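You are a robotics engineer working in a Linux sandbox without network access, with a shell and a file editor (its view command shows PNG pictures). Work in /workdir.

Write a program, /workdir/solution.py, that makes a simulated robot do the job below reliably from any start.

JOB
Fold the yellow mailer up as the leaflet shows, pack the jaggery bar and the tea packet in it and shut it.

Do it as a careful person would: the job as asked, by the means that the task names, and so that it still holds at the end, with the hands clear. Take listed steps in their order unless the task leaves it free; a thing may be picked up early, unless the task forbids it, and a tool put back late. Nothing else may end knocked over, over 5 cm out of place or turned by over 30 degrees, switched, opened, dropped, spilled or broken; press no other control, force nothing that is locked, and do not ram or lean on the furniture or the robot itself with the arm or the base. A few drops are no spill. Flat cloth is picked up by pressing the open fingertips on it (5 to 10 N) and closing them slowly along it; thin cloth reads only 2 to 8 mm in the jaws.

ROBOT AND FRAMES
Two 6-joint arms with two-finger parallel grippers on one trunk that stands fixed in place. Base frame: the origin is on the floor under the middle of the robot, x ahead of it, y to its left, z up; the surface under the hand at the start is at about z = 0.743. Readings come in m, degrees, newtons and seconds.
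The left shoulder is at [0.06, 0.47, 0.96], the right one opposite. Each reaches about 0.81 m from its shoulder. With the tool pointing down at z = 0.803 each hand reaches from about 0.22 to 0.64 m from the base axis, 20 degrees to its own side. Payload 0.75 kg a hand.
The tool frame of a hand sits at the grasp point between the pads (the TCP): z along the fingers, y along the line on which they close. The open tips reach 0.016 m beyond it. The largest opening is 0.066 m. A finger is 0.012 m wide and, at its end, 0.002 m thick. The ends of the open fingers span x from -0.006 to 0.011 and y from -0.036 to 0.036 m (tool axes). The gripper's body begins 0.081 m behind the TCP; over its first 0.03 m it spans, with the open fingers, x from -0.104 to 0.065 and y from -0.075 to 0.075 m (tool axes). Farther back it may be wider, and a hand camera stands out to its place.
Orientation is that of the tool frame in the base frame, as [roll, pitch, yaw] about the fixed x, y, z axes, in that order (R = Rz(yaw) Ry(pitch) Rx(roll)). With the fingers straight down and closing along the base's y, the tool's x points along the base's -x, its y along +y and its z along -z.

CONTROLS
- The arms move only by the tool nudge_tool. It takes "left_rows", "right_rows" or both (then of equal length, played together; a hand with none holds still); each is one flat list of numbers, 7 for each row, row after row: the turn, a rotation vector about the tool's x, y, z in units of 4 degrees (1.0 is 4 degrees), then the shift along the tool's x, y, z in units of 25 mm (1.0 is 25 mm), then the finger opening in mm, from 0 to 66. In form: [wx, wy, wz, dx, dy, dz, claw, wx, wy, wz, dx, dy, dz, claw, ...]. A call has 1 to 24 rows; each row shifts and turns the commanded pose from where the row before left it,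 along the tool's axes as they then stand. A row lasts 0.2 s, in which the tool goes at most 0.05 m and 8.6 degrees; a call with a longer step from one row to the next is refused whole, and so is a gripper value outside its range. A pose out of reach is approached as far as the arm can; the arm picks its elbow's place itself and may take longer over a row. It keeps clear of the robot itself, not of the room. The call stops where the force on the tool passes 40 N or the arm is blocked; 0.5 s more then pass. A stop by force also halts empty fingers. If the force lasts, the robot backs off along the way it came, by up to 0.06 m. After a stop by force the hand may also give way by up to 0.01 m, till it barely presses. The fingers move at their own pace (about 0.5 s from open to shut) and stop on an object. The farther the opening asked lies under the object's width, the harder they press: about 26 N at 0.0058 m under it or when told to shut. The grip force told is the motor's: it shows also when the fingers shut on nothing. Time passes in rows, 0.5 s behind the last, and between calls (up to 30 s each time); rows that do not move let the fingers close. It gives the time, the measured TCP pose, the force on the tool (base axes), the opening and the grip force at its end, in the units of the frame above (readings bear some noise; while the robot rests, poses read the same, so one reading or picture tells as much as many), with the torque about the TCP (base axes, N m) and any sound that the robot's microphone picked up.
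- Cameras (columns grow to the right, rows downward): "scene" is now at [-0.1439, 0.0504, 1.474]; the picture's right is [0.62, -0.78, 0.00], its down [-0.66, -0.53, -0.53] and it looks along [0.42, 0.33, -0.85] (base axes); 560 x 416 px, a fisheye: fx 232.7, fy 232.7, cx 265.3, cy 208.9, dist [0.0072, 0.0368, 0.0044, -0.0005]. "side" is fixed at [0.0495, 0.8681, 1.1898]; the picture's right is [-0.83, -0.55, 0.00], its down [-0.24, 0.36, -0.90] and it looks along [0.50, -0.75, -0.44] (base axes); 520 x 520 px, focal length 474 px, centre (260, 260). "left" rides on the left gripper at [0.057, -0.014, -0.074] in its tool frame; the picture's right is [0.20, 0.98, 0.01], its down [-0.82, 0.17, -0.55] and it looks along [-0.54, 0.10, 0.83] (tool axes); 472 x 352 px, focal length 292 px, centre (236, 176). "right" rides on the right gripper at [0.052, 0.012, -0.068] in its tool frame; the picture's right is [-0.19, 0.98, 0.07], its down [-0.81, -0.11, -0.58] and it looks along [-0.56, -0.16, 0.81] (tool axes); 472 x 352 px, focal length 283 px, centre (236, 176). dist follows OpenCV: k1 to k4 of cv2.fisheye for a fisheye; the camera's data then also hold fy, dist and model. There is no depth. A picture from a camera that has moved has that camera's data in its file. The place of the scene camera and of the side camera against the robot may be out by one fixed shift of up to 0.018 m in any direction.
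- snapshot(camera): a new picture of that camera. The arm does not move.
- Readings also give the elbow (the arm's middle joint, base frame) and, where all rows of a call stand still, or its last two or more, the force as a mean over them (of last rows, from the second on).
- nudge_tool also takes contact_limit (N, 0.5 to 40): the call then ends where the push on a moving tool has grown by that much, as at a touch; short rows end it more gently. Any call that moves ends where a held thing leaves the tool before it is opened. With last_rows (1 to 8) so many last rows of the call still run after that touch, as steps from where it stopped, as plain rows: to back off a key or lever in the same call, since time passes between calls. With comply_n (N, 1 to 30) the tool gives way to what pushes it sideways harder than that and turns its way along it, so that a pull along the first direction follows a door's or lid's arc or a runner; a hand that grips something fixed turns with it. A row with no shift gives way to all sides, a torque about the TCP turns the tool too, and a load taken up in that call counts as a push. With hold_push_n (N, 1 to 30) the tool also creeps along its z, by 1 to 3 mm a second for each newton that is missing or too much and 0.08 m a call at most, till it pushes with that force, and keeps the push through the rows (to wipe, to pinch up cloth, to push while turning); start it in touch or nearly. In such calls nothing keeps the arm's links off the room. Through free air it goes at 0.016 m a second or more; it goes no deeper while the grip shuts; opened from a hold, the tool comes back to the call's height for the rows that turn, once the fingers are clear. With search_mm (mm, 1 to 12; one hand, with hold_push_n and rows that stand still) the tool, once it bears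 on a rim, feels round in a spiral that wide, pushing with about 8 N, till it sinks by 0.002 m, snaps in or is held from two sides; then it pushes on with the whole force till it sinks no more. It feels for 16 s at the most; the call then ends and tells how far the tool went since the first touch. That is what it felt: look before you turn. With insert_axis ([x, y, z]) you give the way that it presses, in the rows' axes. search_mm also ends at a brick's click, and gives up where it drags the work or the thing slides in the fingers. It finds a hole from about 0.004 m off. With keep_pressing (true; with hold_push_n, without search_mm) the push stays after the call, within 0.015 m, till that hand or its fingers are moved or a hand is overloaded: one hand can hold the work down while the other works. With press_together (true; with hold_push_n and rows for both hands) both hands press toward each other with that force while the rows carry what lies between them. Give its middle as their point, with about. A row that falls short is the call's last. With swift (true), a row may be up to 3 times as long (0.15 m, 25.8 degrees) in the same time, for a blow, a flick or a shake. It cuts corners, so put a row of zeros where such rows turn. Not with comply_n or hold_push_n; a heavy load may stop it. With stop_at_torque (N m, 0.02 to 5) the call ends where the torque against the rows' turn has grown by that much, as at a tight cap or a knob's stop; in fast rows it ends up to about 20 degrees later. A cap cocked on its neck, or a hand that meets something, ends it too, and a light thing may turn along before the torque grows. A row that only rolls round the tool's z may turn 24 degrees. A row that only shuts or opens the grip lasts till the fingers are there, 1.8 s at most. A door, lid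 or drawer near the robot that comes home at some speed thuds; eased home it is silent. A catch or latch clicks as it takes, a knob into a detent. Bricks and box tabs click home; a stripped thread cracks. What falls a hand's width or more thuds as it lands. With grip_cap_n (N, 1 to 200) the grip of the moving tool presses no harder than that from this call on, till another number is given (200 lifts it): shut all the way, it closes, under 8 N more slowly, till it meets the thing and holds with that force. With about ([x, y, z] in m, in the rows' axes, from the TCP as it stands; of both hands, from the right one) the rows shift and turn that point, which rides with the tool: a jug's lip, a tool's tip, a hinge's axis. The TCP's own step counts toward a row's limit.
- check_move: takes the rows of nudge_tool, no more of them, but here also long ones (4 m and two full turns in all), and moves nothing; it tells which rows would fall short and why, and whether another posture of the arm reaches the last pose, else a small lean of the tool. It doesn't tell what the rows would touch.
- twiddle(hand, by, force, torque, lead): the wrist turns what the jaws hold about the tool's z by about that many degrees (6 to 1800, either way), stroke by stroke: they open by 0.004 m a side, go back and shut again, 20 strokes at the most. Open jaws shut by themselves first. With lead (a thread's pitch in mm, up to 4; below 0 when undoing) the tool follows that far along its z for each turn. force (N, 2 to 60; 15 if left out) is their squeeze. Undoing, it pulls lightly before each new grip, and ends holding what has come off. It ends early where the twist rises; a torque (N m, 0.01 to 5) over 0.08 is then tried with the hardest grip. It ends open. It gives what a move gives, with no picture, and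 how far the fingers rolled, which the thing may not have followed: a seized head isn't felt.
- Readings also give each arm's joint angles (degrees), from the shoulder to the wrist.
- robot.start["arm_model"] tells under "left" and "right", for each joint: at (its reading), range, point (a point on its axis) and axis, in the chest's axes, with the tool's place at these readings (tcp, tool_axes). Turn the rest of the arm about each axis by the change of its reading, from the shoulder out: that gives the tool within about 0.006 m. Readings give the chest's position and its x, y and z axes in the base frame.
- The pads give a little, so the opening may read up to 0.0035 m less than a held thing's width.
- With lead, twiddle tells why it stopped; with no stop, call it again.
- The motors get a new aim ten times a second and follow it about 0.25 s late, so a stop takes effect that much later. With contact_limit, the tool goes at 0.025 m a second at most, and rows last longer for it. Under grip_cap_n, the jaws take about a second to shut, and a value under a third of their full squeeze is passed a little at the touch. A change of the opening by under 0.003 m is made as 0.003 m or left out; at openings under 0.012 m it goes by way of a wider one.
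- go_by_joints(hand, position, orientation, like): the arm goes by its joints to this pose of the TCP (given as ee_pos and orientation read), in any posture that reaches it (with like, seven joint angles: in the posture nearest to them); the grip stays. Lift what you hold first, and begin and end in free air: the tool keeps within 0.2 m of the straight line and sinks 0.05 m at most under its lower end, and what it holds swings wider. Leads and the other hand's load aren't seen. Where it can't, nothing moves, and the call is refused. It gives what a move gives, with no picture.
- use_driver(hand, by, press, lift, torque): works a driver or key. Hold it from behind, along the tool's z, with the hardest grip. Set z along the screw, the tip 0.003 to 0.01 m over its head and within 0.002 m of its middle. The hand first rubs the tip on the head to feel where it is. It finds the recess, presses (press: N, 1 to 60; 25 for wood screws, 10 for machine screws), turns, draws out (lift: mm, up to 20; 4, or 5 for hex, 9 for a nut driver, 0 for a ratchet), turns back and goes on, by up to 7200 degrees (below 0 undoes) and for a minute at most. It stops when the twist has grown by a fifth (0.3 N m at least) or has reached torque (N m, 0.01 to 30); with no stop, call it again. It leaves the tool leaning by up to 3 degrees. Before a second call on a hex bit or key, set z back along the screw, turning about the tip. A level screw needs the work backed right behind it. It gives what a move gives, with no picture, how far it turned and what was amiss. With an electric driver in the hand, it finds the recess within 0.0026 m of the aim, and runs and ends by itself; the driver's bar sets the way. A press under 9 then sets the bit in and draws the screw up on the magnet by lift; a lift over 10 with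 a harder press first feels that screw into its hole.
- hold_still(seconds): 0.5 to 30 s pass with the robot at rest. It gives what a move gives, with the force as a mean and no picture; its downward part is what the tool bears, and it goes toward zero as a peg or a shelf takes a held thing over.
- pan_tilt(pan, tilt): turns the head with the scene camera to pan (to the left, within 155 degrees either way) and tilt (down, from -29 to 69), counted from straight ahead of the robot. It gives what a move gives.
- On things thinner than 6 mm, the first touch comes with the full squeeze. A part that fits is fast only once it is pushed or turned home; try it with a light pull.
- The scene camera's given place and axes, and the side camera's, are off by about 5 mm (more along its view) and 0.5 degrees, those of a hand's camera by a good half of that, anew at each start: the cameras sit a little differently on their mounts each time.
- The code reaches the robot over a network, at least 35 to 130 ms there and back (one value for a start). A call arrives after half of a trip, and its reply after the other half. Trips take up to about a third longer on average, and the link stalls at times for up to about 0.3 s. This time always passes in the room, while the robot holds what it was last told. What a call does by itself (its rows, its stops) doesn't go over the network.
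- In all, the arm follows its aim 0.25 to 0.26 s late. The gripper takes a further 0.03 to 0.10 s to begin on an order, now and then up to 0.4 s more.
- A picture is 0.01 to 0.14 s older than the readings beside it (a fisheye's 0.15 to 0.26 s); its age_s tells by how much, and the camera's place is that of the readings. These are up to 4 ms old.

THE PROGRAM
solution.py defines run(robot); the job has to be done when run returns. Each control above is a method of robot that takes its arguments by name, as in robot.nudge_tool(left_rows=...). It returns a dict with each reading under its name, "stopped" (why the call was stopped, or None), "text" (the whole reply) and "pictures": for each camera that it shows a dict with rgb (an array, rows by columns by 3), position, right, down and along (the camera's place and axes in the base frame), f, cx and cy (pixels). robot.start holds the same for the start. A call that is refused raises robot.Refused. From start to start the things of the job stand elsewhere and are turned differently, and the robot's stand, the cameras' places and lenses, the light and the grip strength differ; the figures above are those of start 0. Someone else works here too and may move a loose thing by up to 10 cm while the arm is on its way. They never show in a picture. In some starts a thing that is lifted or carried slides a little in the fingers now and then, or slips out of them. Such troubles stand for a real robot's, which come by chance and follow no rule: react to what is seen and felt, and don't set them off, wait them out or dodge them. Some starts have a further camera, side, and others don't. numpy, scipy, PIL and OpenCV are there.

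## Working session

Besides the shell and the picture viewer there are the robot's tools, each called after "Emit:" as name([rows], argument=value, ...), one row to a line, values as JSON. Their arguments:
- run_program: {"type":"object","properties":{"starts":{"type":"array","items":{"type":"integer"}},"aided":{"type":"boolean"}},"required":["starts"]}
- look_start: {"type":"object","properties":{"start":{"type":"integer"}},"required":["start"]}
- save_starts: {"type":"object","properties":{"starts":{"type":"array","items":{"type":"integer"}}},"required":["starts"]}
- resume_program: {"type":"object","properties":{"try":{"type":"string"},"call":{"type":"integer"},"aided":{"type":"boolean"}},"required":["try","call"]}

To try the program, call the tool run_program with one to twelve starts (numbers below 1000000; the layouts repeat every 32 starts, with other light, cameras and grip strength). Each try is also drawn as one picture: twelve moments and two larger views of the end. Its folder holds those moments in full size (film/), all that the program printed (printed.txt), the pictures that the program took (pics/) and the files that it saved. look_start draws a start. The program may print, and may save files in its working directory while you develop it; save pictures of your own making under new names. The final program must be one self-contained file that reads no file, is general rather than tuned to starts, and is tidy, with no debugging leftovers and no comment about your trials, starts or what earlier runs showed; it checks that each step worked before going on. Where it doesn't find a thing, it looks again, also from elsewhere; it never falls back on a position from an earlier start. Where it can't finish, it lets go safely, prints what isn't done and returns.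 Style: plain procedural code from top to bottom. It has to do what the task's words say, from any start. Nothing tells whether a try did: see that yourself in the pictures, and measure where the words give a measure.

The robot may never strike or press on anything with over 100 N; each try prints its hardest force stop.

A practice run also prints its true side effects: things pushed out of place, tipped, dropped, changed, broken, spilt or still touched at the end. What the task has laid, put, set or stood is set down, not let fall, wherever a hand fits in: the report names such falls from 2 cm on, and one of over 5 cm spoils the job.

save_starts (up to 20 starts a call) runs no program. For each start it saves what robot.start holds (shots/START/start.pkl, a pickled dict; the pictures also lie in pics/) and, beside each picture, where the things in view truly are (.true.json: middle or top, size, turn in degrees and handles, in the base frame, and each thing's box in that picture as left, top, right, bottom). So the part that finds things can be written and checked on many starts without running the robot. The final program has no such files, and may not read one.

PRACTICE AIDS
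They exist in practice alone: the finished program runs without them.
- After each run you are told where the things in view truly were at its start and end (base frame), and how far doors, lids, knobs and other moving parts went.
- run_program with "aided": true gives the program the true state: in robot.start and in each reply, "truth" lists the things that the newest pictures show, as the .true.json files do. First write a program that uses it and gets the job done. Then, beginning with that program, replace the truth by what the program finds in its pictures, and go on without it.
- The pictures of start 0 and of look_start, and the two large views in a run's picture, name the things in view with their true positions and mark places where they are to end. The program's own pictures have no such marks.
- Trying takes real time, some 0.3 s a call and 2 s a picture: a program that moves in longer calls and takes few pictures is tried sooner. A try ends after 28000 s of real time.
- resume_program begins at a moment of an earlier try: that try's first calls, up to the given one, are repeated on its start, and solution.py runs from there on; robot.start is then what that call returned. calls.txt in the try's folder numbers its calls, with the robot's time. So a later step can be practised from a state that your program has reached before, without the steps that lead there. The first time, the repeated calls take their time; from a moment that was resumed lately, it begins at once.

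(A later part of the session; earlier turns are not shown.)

View /workdir/dev/m.png

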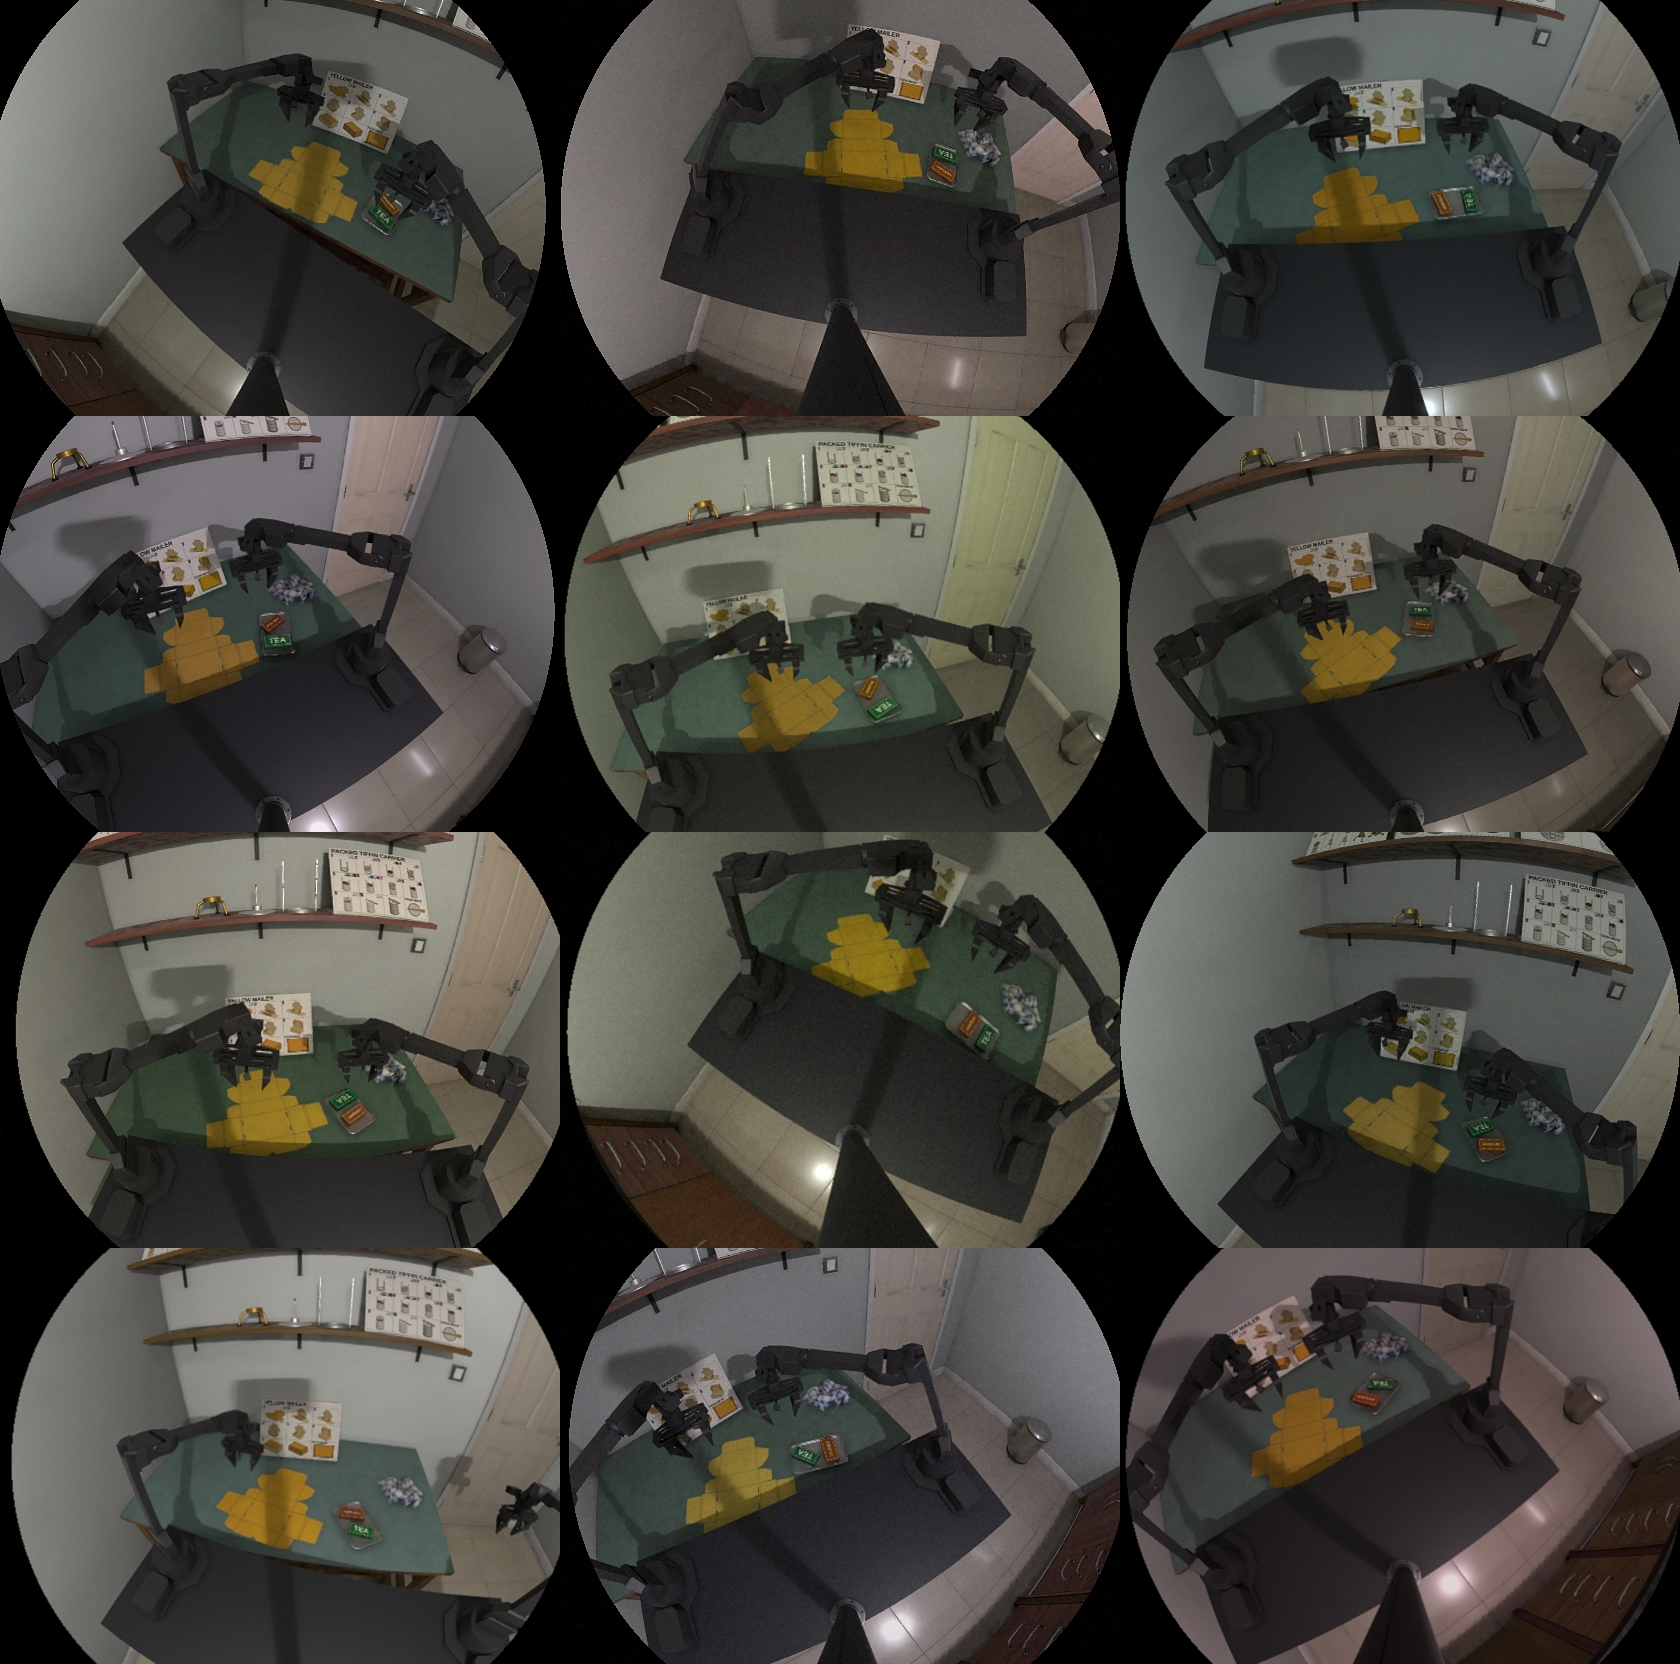

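View /workdir/dev/m2.png

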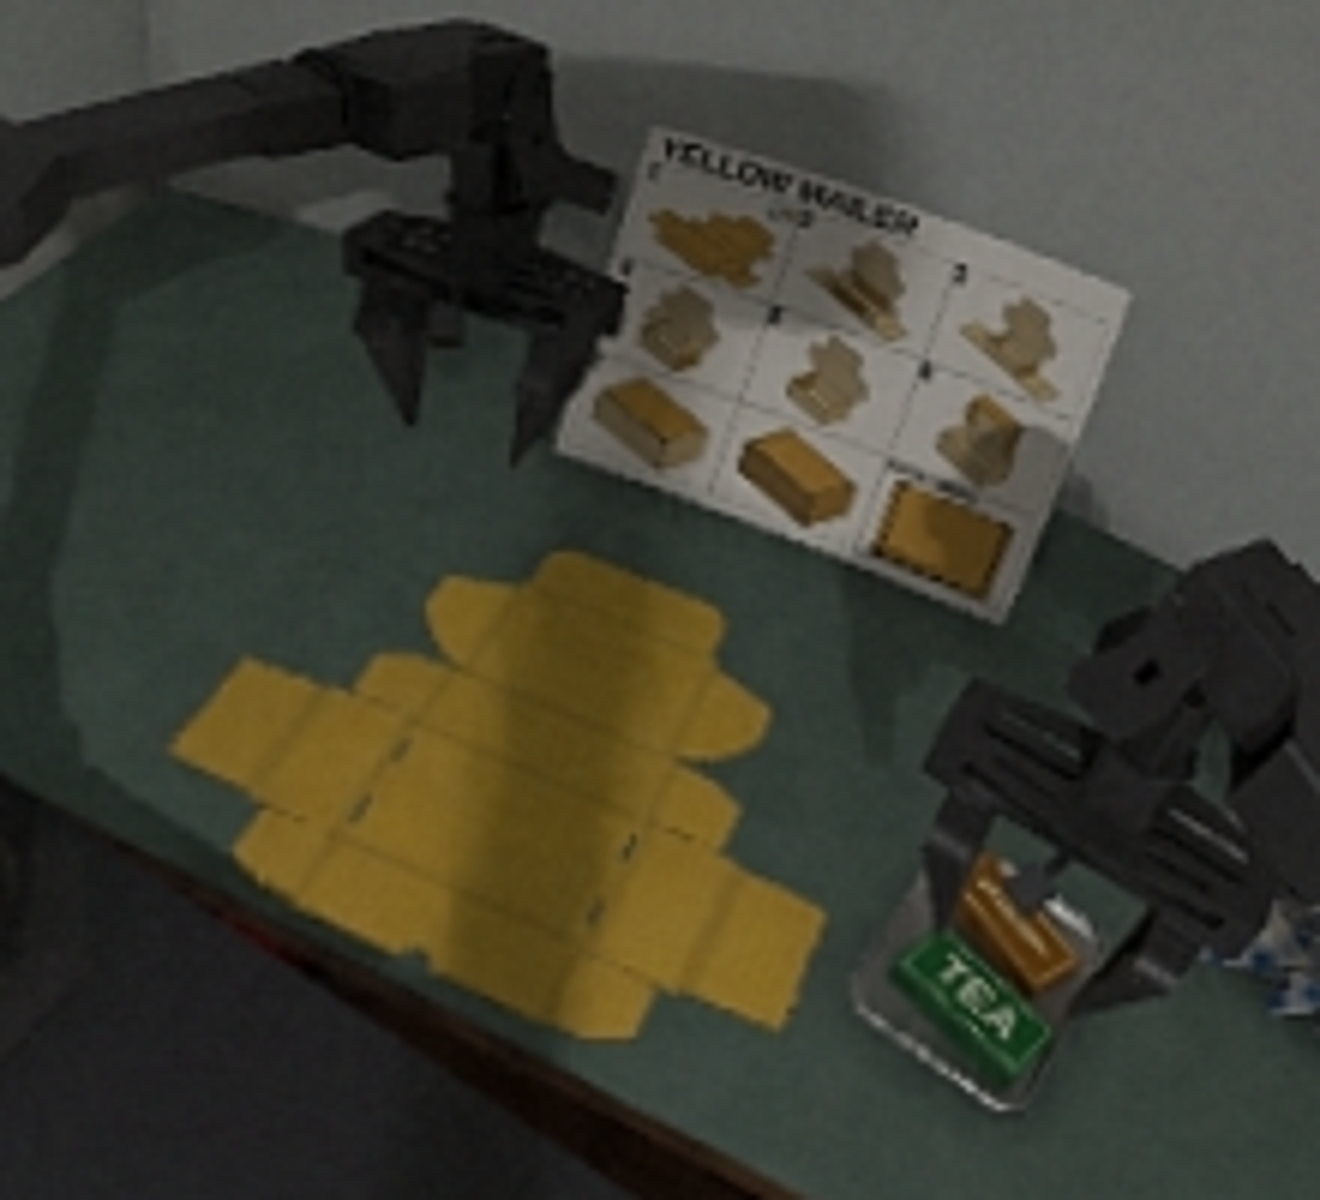

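```bash
cd /workdir && cat > dev/geo.py <<'E'
import pickle, json, numpy as np, glob, collections
np.set_printoptions(precision=4,suppress=True,linewidth=200)
acc=collections.defaultdict(list)
for s in range(32):
    T={}
    for f in glob.glob(f'shots/{s}/pics/*.true.json'):
        for t in json.load(open(f))['things']: T[t['name']]=t
    m=T['yellow mailer']
    c=np.array(m['centre'])
    a=np.radians(m['yaw']+90)
    if 'yellow mailer left inner wall' in T and 'yellow mailer right inner wall' in T:
        d=np.array(T['yellow mailer left inner wall']['centre'])-np.array(T['yellow mailer right inner wall']['centre'])
        a=np.arctan2(d[1],d[0])-np.pi/2
    R=np.array([[np.cos(a),-np.sin(a),0],[np.sin(a),np.cos(a),0],[0,0,1]])
    for n,t in T.items():
        for k in('centre','pivot','top'):
            if k in t: acc[n,k].append(R.T@(np.array(t[k])-c))
        if 'handles' in t: acc[n,'handle'].append(R.T@(np.array(t['handles'][0])-c))
        if n in('napkin','parcel tray') and s<32: print(s,t)
        if n=='yellow mailer tuck flap' and s<5: print(t)
for k in sorted(acc):
    v=np.array(acc[k])*1000
    print(k,len(v),v.mean(0).round(1),v.std(0).round(1))
E
python3 dev/geo.py
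```

```text
1 {'name': 'parcel tray', 'centre': [0.389, -0.334, 0.749], 'size': [0.127, 0.191, 0.013], 'yaw': -100.0, 'tilt': 0, 'foot_top_z': [0.742, 0.755]}
2 {'name': 'parcel tray', 'centre': [0.366, -0.238, 0.739], 'size': [0.131, 0.201, 0.012], 'yaw': -175.0, 'tilt': 0, 'foot_top_z': [0.733, 0.745]}
2 {'name': 'napkin', 'centre': [0.51, -0.44, 0.756], 'corners': [[0.46, -0.374, 0.733], [0.448, -0.516, 0.738], [0.602, -0.499, 0.75], [0.588, -0.325, 0.733]], 'top_z': 0.802, 'own_corners': [[0.511, -0.422, 0.733], [0.497, -0.54, 0.741], [0.533, -0.557, 0.733], [0.588, -0.325, 0.733]], 'lies_open': 0.3}
3 {'name': 'parcel tray', 'centre': [0.355, -0.272, 0.745], 'size': [0.129, 0.214, 0.013], 'yaw': 71.0, 'tilt': 0, 'foot_top_z': [0.739, 0.752]}
4 {'name': 'parcel tray', 'centre': [0.405, -0.219, 0.739], 'size': [0.139, 0.212, 0.012], 'yaw': -77.0, 'tilt': 0, 'foot_top_z': [0.733, 0.745]}
6 {'name': 'parcel tray', 'centre': [0.411, -0.199, 0.752], 'size': [0.132, 0.191, 0.012], 'yaw': -59.0, 'tilt': 0, 'foot_top_z': [0.746, 0.758]}
7 {'name': 'parcel tray', 'centre': [0.31, -0.227, 0.746], 'size': [0.14, 0.207, 0.012], 'yaw': -12.0, 'tilt': 0, 'foot_top_z': [0.74, 0.752]}
8 {'name': 'parcel tray', 'centre': [0.422, -0.081, 0.753], 'size': [0.129, 0.187, 0.013], 'yaw': 128.0, 'tilt': 0, 'foot_top_z': [0.747, 0.76]}
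10 {'name': 'parcel tray', 'centre': [0.344, -0.155, 0.736], 'size': [0.137, 0.216, 0.013], 'yaw': -11.0, 'tilt': 0, 'foot_top_z': [0.73, 0.743], 'box': [21, 0, 86, 26]}
12 {'name': 'parcel tray', 'centre': [0.44, -0.239, 0.743], 'size': [0.126, 0.196, 0.012], 'yaw': -95.0, 'tilt': 0, 'foot_top_z': [0.737, 0.749], 'box': [0, 43, 13, 127]}
13 {'name': 'parcel tray', 'centre': [0.335, -0.323, 0.743], 'size': [0.135, 0.199, 0.012], 'yaw': 30.0, 'tilt': 0, 'foot_top_z': [0.737, 0.749], 'box': [0, 0, 50, 31]}
13 {'name': 'napkin', 'centre': [0.472, -0.56, 0.76], 'corners': [[0.428, -0.489, 0.738], [0.404, -0.629, 0.742], [0.558, -0.626, 0.754], [0.561, -0.453, 0.738]], 'top_z': 0.807, 'own_corners': [[0.475, -0.541, 0.738], [0.45, -0.658, 0.746], [0.485, -0.678, 0.738], [0.561, -0.453, 0.738]], 'lies_open': 0.3}
14 {'name': 'parcel tray', 'centre': [0.367, -0.233, 0.752], 'size': [0.141, 0.186, 0.011], 'yaw': -28.0, 'tilt': 0, 'foot_top_z': [0.747, 0.758]}
15 {'name': 'parcel tray', 'centre': [0.454, -0.25, 0.739], 'size': [0.139, 0.216, 0.012], 'yaw': 135.0, 'tilt': 0, 'foot_top_z': [0.733, 0.745]}
16 {'name': 'parcel tray', 'centre': [0.35, -0.348, 0.736], 'size': [0.135, 0.196, 0.012], 'yaw': -24.0, 'tilt': 0, 'foot_top_z': [0.73, 0.743]}
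17 {'name': 'parcel tray', 'centre': [0.403, -0.309, 0.745], 'size': [0.137, 0.205, 0.012], 'yaw': 168.0, 'tilt': 0, 'foot_top_z': [0.739, 0.751]}
20 {'name': 'parcel tray', 'centre': [0.395, -0.356, 0.752], 'size': [0.125, 0.189, 0.013], 'yaw': 179.0, 'tilt': 0, 'foot_top_z': [0.745, 0.758]}
24 {'name': 'parcel tray', 'centre': [0.439, -0.218, 0.738], 'size': [0.135, 0.212, 0.012], 'yaw': 144.0, 'tilt': 0, 'foot_top_z': [0.732, 0.744]}
27 {'name': 'parcel tray', 'centre': [0.507, -0.273, 0.741], 'size': [0.129, 0.208, 0.012], 'yaw': -77.0, 'tilt': 0, 'foot_top_z': [0.735, 0.747], 'box': [0, 96, 31, 173]}
30 {'name': 'parcel tray', 'centre': [0.423, -0.187, 0.748], 'size': [0.125, 0.207, 0.012], 'yaw': 20.0, 'tilt': 0, 'foot_top_z': [0.742, 0.753], 'box': [0, 0, 9, 27]}
31 {'name': 'parcel tray', 'centre': [0.353, -0.197, 0.752], 'size': [0.128, 0.187, 0.013], 'yaw': -151.0, 'tilt': 0, 'foot_top_z': [0.746, 0.758], 'box': [0, 0, 19, 17]}
('jaggery bar', 'centre') 32 [   6.5 -354.8   12.3] [136.   59.7   0.6]
('napkin', 'centre') 2 [ 145.9 -603.4   21.5] [94.4 25.1  0.5]
('parcel tray', 'centre') 19 [  17.8 -348.4    4.7] [147.3  52.9   0.5]
('tea packet', 'centre') 32 [   7.6 -358.6   12.8] [132.6  63.4   0.5]
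('yellow mailer', 'centre') 32 [0. 0. 0.] [0. 0. 0.]
('yellow mailer back wall', 'centre') 32 [91.6  0.2  0. ] [0.4 0.7 0. ]
('yellow mailer back wall', 'pivot') 32 [59.1  0.1  0. ] [0.4 0.5 0. ]
('yellow mailer front wall', 'centre') 31 [-91.2  -0.    0. ] [0.4 0.6 0. ]
('yellow mailer front wall', 'pivot') 31 [-58.9   0.    0. ] [0.4 0.6 0. ]
('yellow mailer inside', 'top') 32 [3.9 0.1 1.7] [0.3 0.4 0.5]
('yellow mailer left back ear', 'centre') 28 [ 90.1 116.3   0. ] [0.8 0.7 0. ]
('yellow mailer left back ear', 'handle') 28 [ 86.2 137.    0. ] [0.8 0.5 0. ]
('yellow mailer left back ear', 'pivot') 28 [92.3 90.   0. ] [0.7 0.7 0. ]
('yellow mailer left front ear', 'centre') 23 [-90.3 116.2   0. ] [0.7 0.6 0. ]
('yellow mailer left front ear', 'handle') 23 [-86.3 136.9   0. ] [0.7 0.6 0. ]
('yellow mailer left front ear', 'pivot') 23 [-92.2  89.9   0. ] [0.7 0.5 0. ]
('yellow mailer left inner wall', 'centre') 11 [ -0.4 197.2   0. ] [0.6 0.3 0. ]
('yellow mailer left inner wall', 'handle') 11 [ -0.7 221.7   0. ] [0.7 0.6 0. ]
('yellow mailer left inner wall', 'pivot') 11 [ -0.5 165.2   0. ] [0.8 0.5 0. ]
('yellow mailer left lid wing', 'centre') 10 [182.3 106.    0. ] [0.9 0.9 0. ]
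('yellow mailer left lid wing', 'handle') 10 [194.  129.8   0. ] [0.9 0.8 0. ]
('yellow mailer left lid wing', 'pivot') 10 [180.   81.7   0. ] [0.6 0.7 0. ]
('yellow mailer left outer wall', 'centre') 31 [ -0.  126.1   0. ] [0.8 0.5 0. ]
('yellow mailer left outer wall', 'pivot') 31 [-0.  93.4  0. ] [0.6 0.4 0. ]
('yellow mailer left wall top', 'centre') 22 [ -0.1 161.8   0. ] [0.8 0.5 0. ]
('yellow mailer left wall top', 'pivot') 22 [ -0.2 158.4   0. ] [0.8 0.5 0. ]
('yellow mailer lid', 'centre') 21 [181.5  -0.3   0. ] [0.4 1.  0. ]
('yellow mailer lid', 'pivot') 21 [124.2  -0.2   0. ] [0.4 0.7 0. ]
('yellow mailer right back ear', 'centre') 31 [  90.3 -116.2    0. ] [0.7 0.7 0. ]
('yellow mailer right back ear', 'handle') 31 [  86.2 -136.8    0. ] [0.8 0.6 0. ]
('yellow mailer right back ear', 'pivot') 31 [ 92.4 -89.9   0. ] [0.6 0.6 0. ]
('yellow mailer right front ear', 'centre') 25 [ -90.  -116.2    0. ] [0.6 0.7 0. ]
('yellow mailer right front ear', 'handle') 25 [ -86.1 -137.     0. ] [0.7 0.6 0. ]
('yellow mailer right front ear', 'pivot') 25 [-92.1 -89.9   0. ] [0.5 0.5 0. ]
('yellow mailer right inner wall', 'centre') 22 [  -0.  -197.2    0. ] [1.1 0.4 0. ]
('yellow mailer right inner wall', 'handle') 22 [  -0.  -221.5    0. ] [1.2 0.4 0. ]
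('yellow mailer right inner wall', 'pivot') 22 [   0.  -165.1    0. ] [0.9 0.4 0. ]
('yellow mailer right lid wing', 'centre') 15 [ 181.8 -106.3    0. ] [0.8 1.  0. ]
('yellow mailer right lid wing', 'handle') 15 [ 193.6 -130.2    0. ] [0.7 0.9 0. ]
('yellow mailer right lid wing', 'pivot') 15 [179.8 -82.3   0. ] [0.6 1.  0. ]
('yellow mailer right outer wall', 'centre') 29 [   0.1 -125.9    0. ] [0.7 0.4 0. ]
('yellow mailer right outer wall', 'pivot') 29 [ -0.1 -93.3   0. ] [0.7 0.4 0. ]
('yellow mailer right wall top', 'centre') 30 [   0.  -161.8    0. ] [0.8 0.4 0. ]
('yellow mailer right wall top', 'pivot') 30 [   0.1 -158.3    0. ] [0.9 0.4 0. ]
('yellow mailer tuck flap', 'centre') 2 [267.6  -0.6   0. ] [0.  0.3 0. ]
('yellow mailer tuck flap', 'handle') 2 [288.6  -0.4   0. ] [0.2 0.2 0. ]
('yellow mailer tuck flap', 'pivot') 2 [238.3  -0.7   0. ] [0.  0.5 0. ]
```

```bash
cd /workdir && cat > solution.py <<'E'
import numpy as np, pickle
from scipy.spatial.transform import Rotation as Rot
np.set_printoptions(precision=4,suppress=True,linewidth=200)

def pose(r,h):
    return np.array(r[h+'_ee_pos']), Rot.from_euler('xyz',r[h+'_orientation'],degrees=True).as_matrix()

def rows_to(p0,R0,p1,R1,w,n=None):
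    rv=Rot.from_matrix(R0.T@R1).as_rotvec()
    if n is None: n=int(max(1,np.ceil(np.linalg.norm(p1-p0)/0.04),np.ceil(np.degrees(np.linalg.norm(rv))/8)))
    out=[];R=R0
    for i in range(n):
        d=R.T@(p1-p0)/n
        out+=list(np.degrees(rv)/n/4)+list(d/0.025)+[w]
        R=R@Rot.from_rotvec(rv/n).as_matrix()
    return [float(x) for x in out]

def run(robot):
    r=robot.start
    print([a for a in dir(robot) if not a.startswith('_')])
    p,R=pose(r,'left')
    D=np.diag([-1.,1,-1])
    def show(r,tag):
        print('==',tag); print(r['text']); print(list(r['pictures']), list(r.keys()))
    R1=Rot.from_euler('y',-45,degrees=True).as_matrix()@D
    p1=np.array([0.60,0.27,1.0])
    r=robot.nudge_tool(left_rows=rows_to(p,R,p1,R1,66)); show(r,'a')
    print(r.get('truth'))
    r=robot.snapshot(camera='left'); show(r,'snap')
    r=robot.nudge_tool(left_rows=[0,0,0,0,0,0,66]); show(r,'zero')
    r=robot.nudge_tool(left_rows=[0,0,0,0,0,0,66]); show(r,'zero')
    R2=Rot.from_euler('y',-20,degrees=True).as_matrix()@D
    p2=np.array([0.62,0.27,1.0])
    r=robot.nudge_tool(left_rows=rows_to(p1,R1,p2,R2,66)); show(r,'b')
    r=robot.snapshot(camera='left')
    R3=Rot.from_euler('y',30,degrees=True).as_matrix()@D
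    p3=np.array([0.42,0.28,1.02])
    r=robot.nudge_tool(left_rows=rows_to(p2,R2,p3,R3,66)); show(r,'c')
    r=robot.snapshot(camera='left')
    p4=np.array([0.38,0.40,0.88])
    r=robot.nudge_tool(left_rows=rows_to(p3,R3,p4,R3,66)); show(r,'d')
    r=robot.snapshot(camera='left')
    r=robot.nudge_tool(left_rows=[0,0,0,0,0,0,0]); show(r,'shut')
    r=robot.snapshot(camera='left')
    r=robot.snapshot(camera='side')
    r=robot.check_move(left_rows=[0,0,0,-20,0,0,0]); show(r,'check')
    r=robot.hold_still(seconds=0.5); show(r,'hold')
    r=robot.pan_tilt(pan=20,tilt=55); show(r,'pan')
E
```

```text
(no output)
```

Emit:
run_program(starts=[0], aided=true)

```text
start 0: the program ran to its end; ended at 13 s after 16 calls; force stops 0; side effects: none; picture: runs/003_start0/film.png
truly, at the start (base frame, m): yellow mailer middle [0.395, 0.279, 0.744], turned -81.0 degrees; jaggery bar middle [0.553, -0.054, 0.756], turned -116.0 degrees; yellow mailer inside top [0.399, 0.28, 0.746], turned -81.0 degrees; tea packet middle [0.472, -0.056, 0.757], turned -105.0 degrees; yellow mailer left outer wall middle [0.376, 0.404, 0.744], turned to -0.0 degrees (shut 90.0, open 0.0); yellow mailer left back ear middle [0.467, 0.407, 0.744], turned to 0.0 degrees (shut 90.0, open 0.0); yellow mailer back wall middle [0.486, 0.293, 0.744], turned to -0.0 degrees (shut 90.0, open 0.0); yellow mailer left wall top middle [0.371, 0.439, 0.744], turned to 0.0 degrees (shut 90.0, open 0.0); yellow mailer left front ear middle [0.289, 0.381, 0.744], turned to -0.0 degrees (shut 90.0, open 0.0); yellow mailer left inner wall middle [0.366, 0.474, 0.744], turned to 0.0 degrees (shut 90.0, open 0.0); yellow mailer front wall middle [0.305, 0.266, 0.744], turned to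 0.0 degrees (shut 90.0, open 0.0); yellow mailer right inner wall middle [0.425, 0.084, 0.744], turned to 0.0 degrees (shut 90.0, open 0.0); yellow mailer right front ear middle [0.323, 0.151, 0.744], turned to -0.0 degrees (shut 90.0, open 0.0); yellow mailer left lid wing middle [0.559, 0.411, 0.744], turned to 0.0 degrees (shut 90.0, open 0.0); yellow mailer lid middle [0.575, 0.306, 0.744], turned to -0.0 degrees (shut 90.0, open 0.0); yellow mailer right wall top middle [0.419, 0.119, 0.744], turned to 0.0 degrees (shut 90.0, open 0.0)
truly, at the end (base frame, m): yellow mailer middle [0.395, 0.279, 0.744], turned -81.0 degrees; jaggery bar middle [0.553, -0.054, 0.756], turned -116.0 degrees; yellow mailer inside top [0.399, 0.28, 0.746], turned -81.0 degrees; tea packet middle [0.472, -0.056, 0.757], turned -105.0 degrees; yellow mailer left outer wall middle [0.376, 0.404, 0.744], turned to -0.0 degrees (shut 90.0, open 0.0); yellow mailer left wall top middle [0.371, 0.439, 0.744], turned to 0.0 degrees (shut 90.0, open 0.0); yellow mailer left inner wall middle [0.366, 0.474, 0.744], turned to 0.0 degrees (shut 90.0, open 0.0); yellow mailer left back ear middle [0.467, 0.407, 0.744], turned to 0.0 degrees (shut 90.0, open 0.0); yellow mailer left front ear middle [0.289, 0.381, 0.744], turned to -0.0 degrees (shut 90.0, open 0.0); yellow mailer back wall middle [0.486, 0.293, 0.744], turned to -0.0 degrees (shut 90.0, open 0.0); yellow mailer front wall middle [0.305, 0.266, 0.744], turned to 0.0 degrees (shut 90.0, open 0.0); yellow mailer left lid wing middle [0.559, 0.411, 0.744], turned to 0.0 degrees (shut 90.0, open 0.0); yellow mailer lid middle [0.575, 0.306, 0.744], turned to -0.0 degrees (shut 90.0, open 0.0); yellow mailer right outer wall middle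 [0.414, 0.155, 0.744], turned to -0.0 degrees (shut 90.0, open 0.0); yellow mailer right back ear middle [0.502, 0.178, 0.744], turned to 0.0 degrees (shut 90.0, open 0.0); yellow mailer right front ear middle [0.323, 0.151, 0.744], turned to -0.0 degrees (shut 90.0, open 0.0)
truly, parts that move: yellow mailer left outer wall turns from 90 (shut) to 0 (open) degrees: -0 at the start, -0 to -0 on the way, -0 at the end; yellow mailer left back ear turns from 90 (shut) to 0 (open) degrees: 0 at the start, 0 to 0 on the way, 0 at the end; yellow mailer back wall turns from 90 (shut) to 0 (open) degrees: -0 at the start, -0 to -0 on the way, -0 at the end; yellow mailer left wall top turns from 90 (shut) to 0 (open) degrees: 0 at the start, 0 to 0 on the way, 0 at the end; yellow mailer left front ear turns from 90 (shut) to 0 (open) degrees: -0 at the start, -0 to -0 on the way, -0 at the end; yellow mailer left inner wall turns from 90 (shut) to 0 (open) degrees: 0 at the start, 0 to 0 on the way, 0 at the end; yellow mailer front wall turns from 90 (shut) to 0 (open) degrees: 0 at the start, 0 to 0 on the way, 0 at the end; yellow mailer right inner wall turns from 90 (shut) to 0 (open) degrees: 0 at the start, 0 to 0 on the way, 0 at the end
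(1 is at the shoulder); short by 0.301 m and 0.0 degrees; no clear posture reaches the last pose from here)
[] ['stopped', 'text', 'left hand would fall short', 'truth', 'pictures']
== hold
time: 11.8
left_ee_pos: [0.379, 0.3992, 0.8749]
left_orientation: [-179.9, -30.8, 180.0]
left_ft_force: [4.3, -0.7, -1.0]
left_mean force: [4.2, -0.62, -1.21]
left_torque: [-0.02, 0.13, 0.01]
left_width: 0.0
left_finger_force: 19.2
left_joint angles: [9.5, 23.9, 0.0, 99.2, 4.9, 87.5, 7.9]
left_elbow: [0.2341, 0.4409, 1.2101]
right_ee_pos: [0.2888, -0.0256, 1.0218]
right_orientation: [-179.2, -0.3, 180.0]
right_ft_force: [1.9, 3.9, 1.3]
right_mean force: [1.95, 3.79, 2.49]
right_torque: [-0.09, 0.09, -0.03]
right_width: 0.0661
right_finger_force: 0.1
right_joint angles: [62.8, 30.8, 0.0, 52.6, 0.0, 97.4, 62.7]
right_elbow: [0.154, -0.2879, 1.187]
chest position: [0.0002, -0.0001, 0.96]
chest axes: [[1.0, 0.0, 0.0], [0.0, 1.0, 0.0], [0.0, 0.0, 1.0]]
head pan, tilt: [38.6, 57.7]
[] ['stopped', 'text', 'time', 'left_ee_pos', 'left_orientation', 'left_ft_force', 'left_mean force', 'left_torque', 'left_width', 'left_finger_force', 'left_joint angles', 'left_elbow', 'right_ee_pos', 'right_orientation', 'right_ft_force', 'right_mean force', 'right_torque', 'right_width', 'right_finger_force', 'right_joint angles', 'right_elbow', 'chest position', 'chest axes', 'head pan, tilt', 'truth', 'pictures']
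== pan
time: 13.1
left_ee_pos: [0.379, 0.3992, 0.8749]
left_orientation: [180.0, -30.8, 180.0]
left_ft_force: [3.4, -0.6, -1.6]
left_torque: [-0.01, -0.03, 0.02]
left_width: 0.0
left_finger_force: 18.9
left_joint angles: [9.5, 23.9, 0.0, 99.2, 4.9, 87.5, 7.9]
left_elbow: [0.2341, 0.4409, 1.2101]
right_ee_pos: [0.2888, -0.0256, 1.0218]
right_orientation: [-179.2, -0.3, 180.0]
right_ft_force: [0.4, 0.7, 0.2]
right_torque: [0.0, 0.0, 0.03]
right_width: 0.0661
right_finger_force: 0.1
right_joint angles: [62.8, 30.8, 0.0, 52.6, 0.0, 97.4, 62.7]
right_elbow: [0.154, -0.2879, 1.187]
chest position: [0.0002, -0.0001, 0.96]
chest axes: [[1.0, 0.0, 0.0], [0.0, 1.0, 0.0], [0.0, 0.0, 1.0]]
head pan, tilt: [20.0, 54.9]
[] ['stopped', 'text', 'time', 'left_ee_pos', 'left_orientation', 'left_ft_force', 'left_torque', 'left_width', 'left_finger_force', 'left_joint angles', 'left_elbow', 'right_ee_pos', 'right_orientation', 'right_ft_force', 'right_torque', 'right_width', 'right_finger_force', 'right_joint angles', 'right_elbow', 'chest position', 'chest axes', 'head pan, tilt', 'truth', 'pictures']
```

```bash
cd /workdir && ls runs/003_start0 runs/003_start0/*/; cat runs/003_start0/calls.txt | cut -c1-200; grep -v -E '^(right_|chest|head|left_elbow|left_torque)' runs/003_start0/printed.txt | cut -c1-250 | head -120 | grep -v "^\[.*stopped"; grep -A4 "== check" runs/003_start0/printed.txt
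```

```text
runs/003_start0:
calls.txt
film
film.png
pics
printed.txt
solution.py

runs/003_start0/film/:
00_0s.png
01_0s.png
02_5s.png
03_5s.png
04_5s.png
05_5s.png
06_10s.png
07_10s.png
08_10s.png
09_10s.png
10_13s.png
11_13s.png

runs/003_start0/pics/:
000_left.json
000_left.png
000_right.json
000_right.png
000_scene.json
000_scene.png
000_side.json
000_side.png
002_left.json
002_left.png
007_left.json
007_left.png
009_left.json
009_left.png
011_left.json
011_left.png
014_left.json
014_left.png
015_side.json
015_side.png
1 1.9 s nudge_tool
2 2.0 s snapshot
3 2.8 s nudge_tool
4 3.6 s nudge_tool
5 5.0 s nudge_tool
6 5.1 s snapshot
7 7.2 s nudge_tool
8 7.3 s snapshot
9 9.0 s nudge_tool
10 9.1 s snapshot
11 10.4 s nudge_tool
12 10.5 s snapshot
13 10.6 s snapshot
14 10.7 s check_move
15 11.8 s hold_still
16 13.1 s pan_tilt
['Refused', 'start']
== a
time: 1.9
left_ee_pos: [0.5981, 0.2736, 0.9995]
left_orientation: [179.7, 44.4, -179.9]
left_ft_force: [-5.2, 2.6, -0.5]
left_width: 0.0661
left_finger_force: 0.1
left_joint angles: [26.4, 19.4, 0.0, 86.3, -31.3, 37.5, 45.4]
left joints allow a turn about the tool's z of: [220.0, -130.0]
[{'name': 'yellow mailer', 'centre': [0.395, 0.279, 0.744], 'size': [0.186, 0.118, 0.003], 'yaw': -81.0, 'tilt': 0, 'foot_top_z': [0.743, 0.746]}, {'name': 'jaggery bar', 'centre': [0.553, -0.054, 0.756], 'size': [0.106, 0.053, 0.019], 'yaw': -116.0,
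== snap
taken
== zero
time: 2.8
left_ee_pos: [0.5982, 0.2729, 0.9998]
left_orientation: [179.5, 44.6, 179.9]
left_ft_force: [-4.7, 2.2, -0.9]
left_mean force: [-4.0, 2.68, -0.51]
left_width: 0.0661
left_finger_force: 0.0
left_joint angles: [26.5, 19.4, 0.0, 86.3, -31.8, 37.4, 45.7]
left joints allow a turn about the tool's z of: [220.0, -130.0]
== zero
time: 3.6
left_ee_pos: [0.5982, 0.2729, 0.9998]
left_orientation: [179.5, 44.6, 179.9]
left_ft_force: [-4.5, 2.3, -0.4]
left_mean force: [-4.02, 2.67, -0.44]
left_width: 0.0661
left_finger_force: 0.0
left_joint angles: [26.5, 19.4, 0.0, 86.3, -31.8, 37.4, 45.7]
left joints allow a turn about the tool's z of: [220.0, -130.0]
== b
time: 5.0
left_ee_pos: [0.6181, 0.2692, 1.0011]
left_orientation: [179.6, 20.2, 179.7]
left_ft_force: [-8.7, 3.3, -2.8]
left_width: 0.0661
left_finger_force: 0.1
left_joint angles: [22.4, 37.5, 0.0, 47.3, -8.0, 76.6, 22.7]
left joints allow a turn about the tool's z of: [190.0, -150.0]
== c
time: 7.2
left_ee_pos: [0.4248, 0.2786, 1.0101]
left_orientation: [179.5, -30.7, -179.6]
left_ft_force: [7.9, -2.9, 0.6]
left_width: 0.0661
left_finger_force: 0.0
left_joint angles: [22.4, 30.9, 0.0, 60.1, 12.3, 117.4, 25.5]
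left joints allow a turn about the tool's z of: [200.0, -150.0]
== d
time: 9.0
left_ee_pos: [0.38, 0.3979, 0.8771]
left_orientation: [-179.8, -30.9, 180.0]
left_ft_force: [4.3, -1.3, -1.1]
left_width: 0.0661
left_finger_force: 0.1
left_joint angles: [9.6, 23.9, 0.0, 98.7, 5.1, 88.0, 8.1]
left joints allow a turn about the tool's z of: [180.0, -160.0]
== shut
time: 10.4
left_ee_pos: [0.379, 0.3992, 0.8749]
left_orientation: [-179.9, -30.8, 180.0]
left_ft_force: [4.3, -1.1, -1.0]
left_mean force: [4.89, -1.34, -1.05]
left_width: 0.0
left_finger_force: 19.3
left_joint angles: [9.5, 23.9, 0.0, 99.2, 4.9, 87.5, 7.9]
left joints allow a turn about the tool's z of: [180.0, -160.0]
== check
left hand would fall short: row 1 (row 1: joint 2 at its end (1 is at the shoulder); short by 0.301 m and 0.0 degrees; no clear posture reaches the last pose from here)
== hold
time: 11.8
left_ee_pos: [0.379, 0.3992, 0.8749]
left_orientation: [-179.9, -30.8, 180.0]
left_ft_force: [4.3, -0.7, -1.0]
left_mean force: [4.2, -0.62, -1.21]
left_width: 0.0
left_finger_force: 19.2
left_joint angles: [9.5, 23.9, 0.0, 99.2, 4.9, 87.5, 7.9]
== pan
time: 13.1
left_ee_pos: [0.379, 0.3992, 0.8749]
left_orientation: [180.0, -30.8, 180.0]
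left_ft_force: [3.4, -0.6, -1.6]
left_width: 0.0
left_finger_force: 18.9
left_joint angles: [9.5, 23.9, 0.0, 99.2, 4.9, 87.5, 7.9]
== check
left hand would fall short: row 1 (row 1: joint 2 at its end (1 is at the shoulder); short by 0.301 m and 0.0 degrees; no clear posture reaches the last pose from here)
[] ['stopped', 'text', 'left hand would fall short', 'truth', 'pictures']
== hold
time: 11.8
```

```bash
cd /workdir && cat > dev/mont.py <<'E'
import sys, numpy as np
from PIL import Image, ImageDraw
# mont.py out cols scale files...
out,cols,sc=sys.argv[1],int(sys.argv[2]),float(sys.argv[3])
fs=sys.argv[4:]
ims=[]
for f in fs:
    crop=None
    if '@' in f: f,c=f.split('@'); crop=tuple(int(x) for x in c.split(','))
    im=Image.open(f).convert('RGB')
    if crop: im=im.crop(crop)
    im=im.resize((int(im.width*sc),int(im.height*sc)),Image.BICUBIC)
    a=np.array(im)/255.
    im=Image.fromarray((a**0.7*255).astype(np.uint8))
    ImageDraw.Draw(im).text((3,3),f.split('/')[-1],fill=(255,255,0))
    ims.append(im)
w=max(i.width for i in ims);h=max(i.height for i in ims)
rows=(len(ims)+cols-1)//cols
M=Image.new('RGB',(w*cols,h*rows))
for k,i in enumerate(ims): M.paste(i,(k%cols*w,k//cols*h))
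M.save(out)
E
cd runs/003_start0/pics; python3 -c "
from PIL import Image
a=Image.open('007_left.png').rotate(180).resize((472*3,352*3),Image.BICUBIC); a.save('/workdir/dev/m2.png')
a=Image.open('002_left.png').rotate(180).resize((472*3,352*3),Image.BICUBIC); a.save('/workdir/dev/m3.png')
"; python3 /workdir/dev/mont.py /workdir/dev/m.png 2 1.7 009_left.png 011_left.png 014_left.png 015_side.png@0,100,520,452
```

```text
(no output)
```

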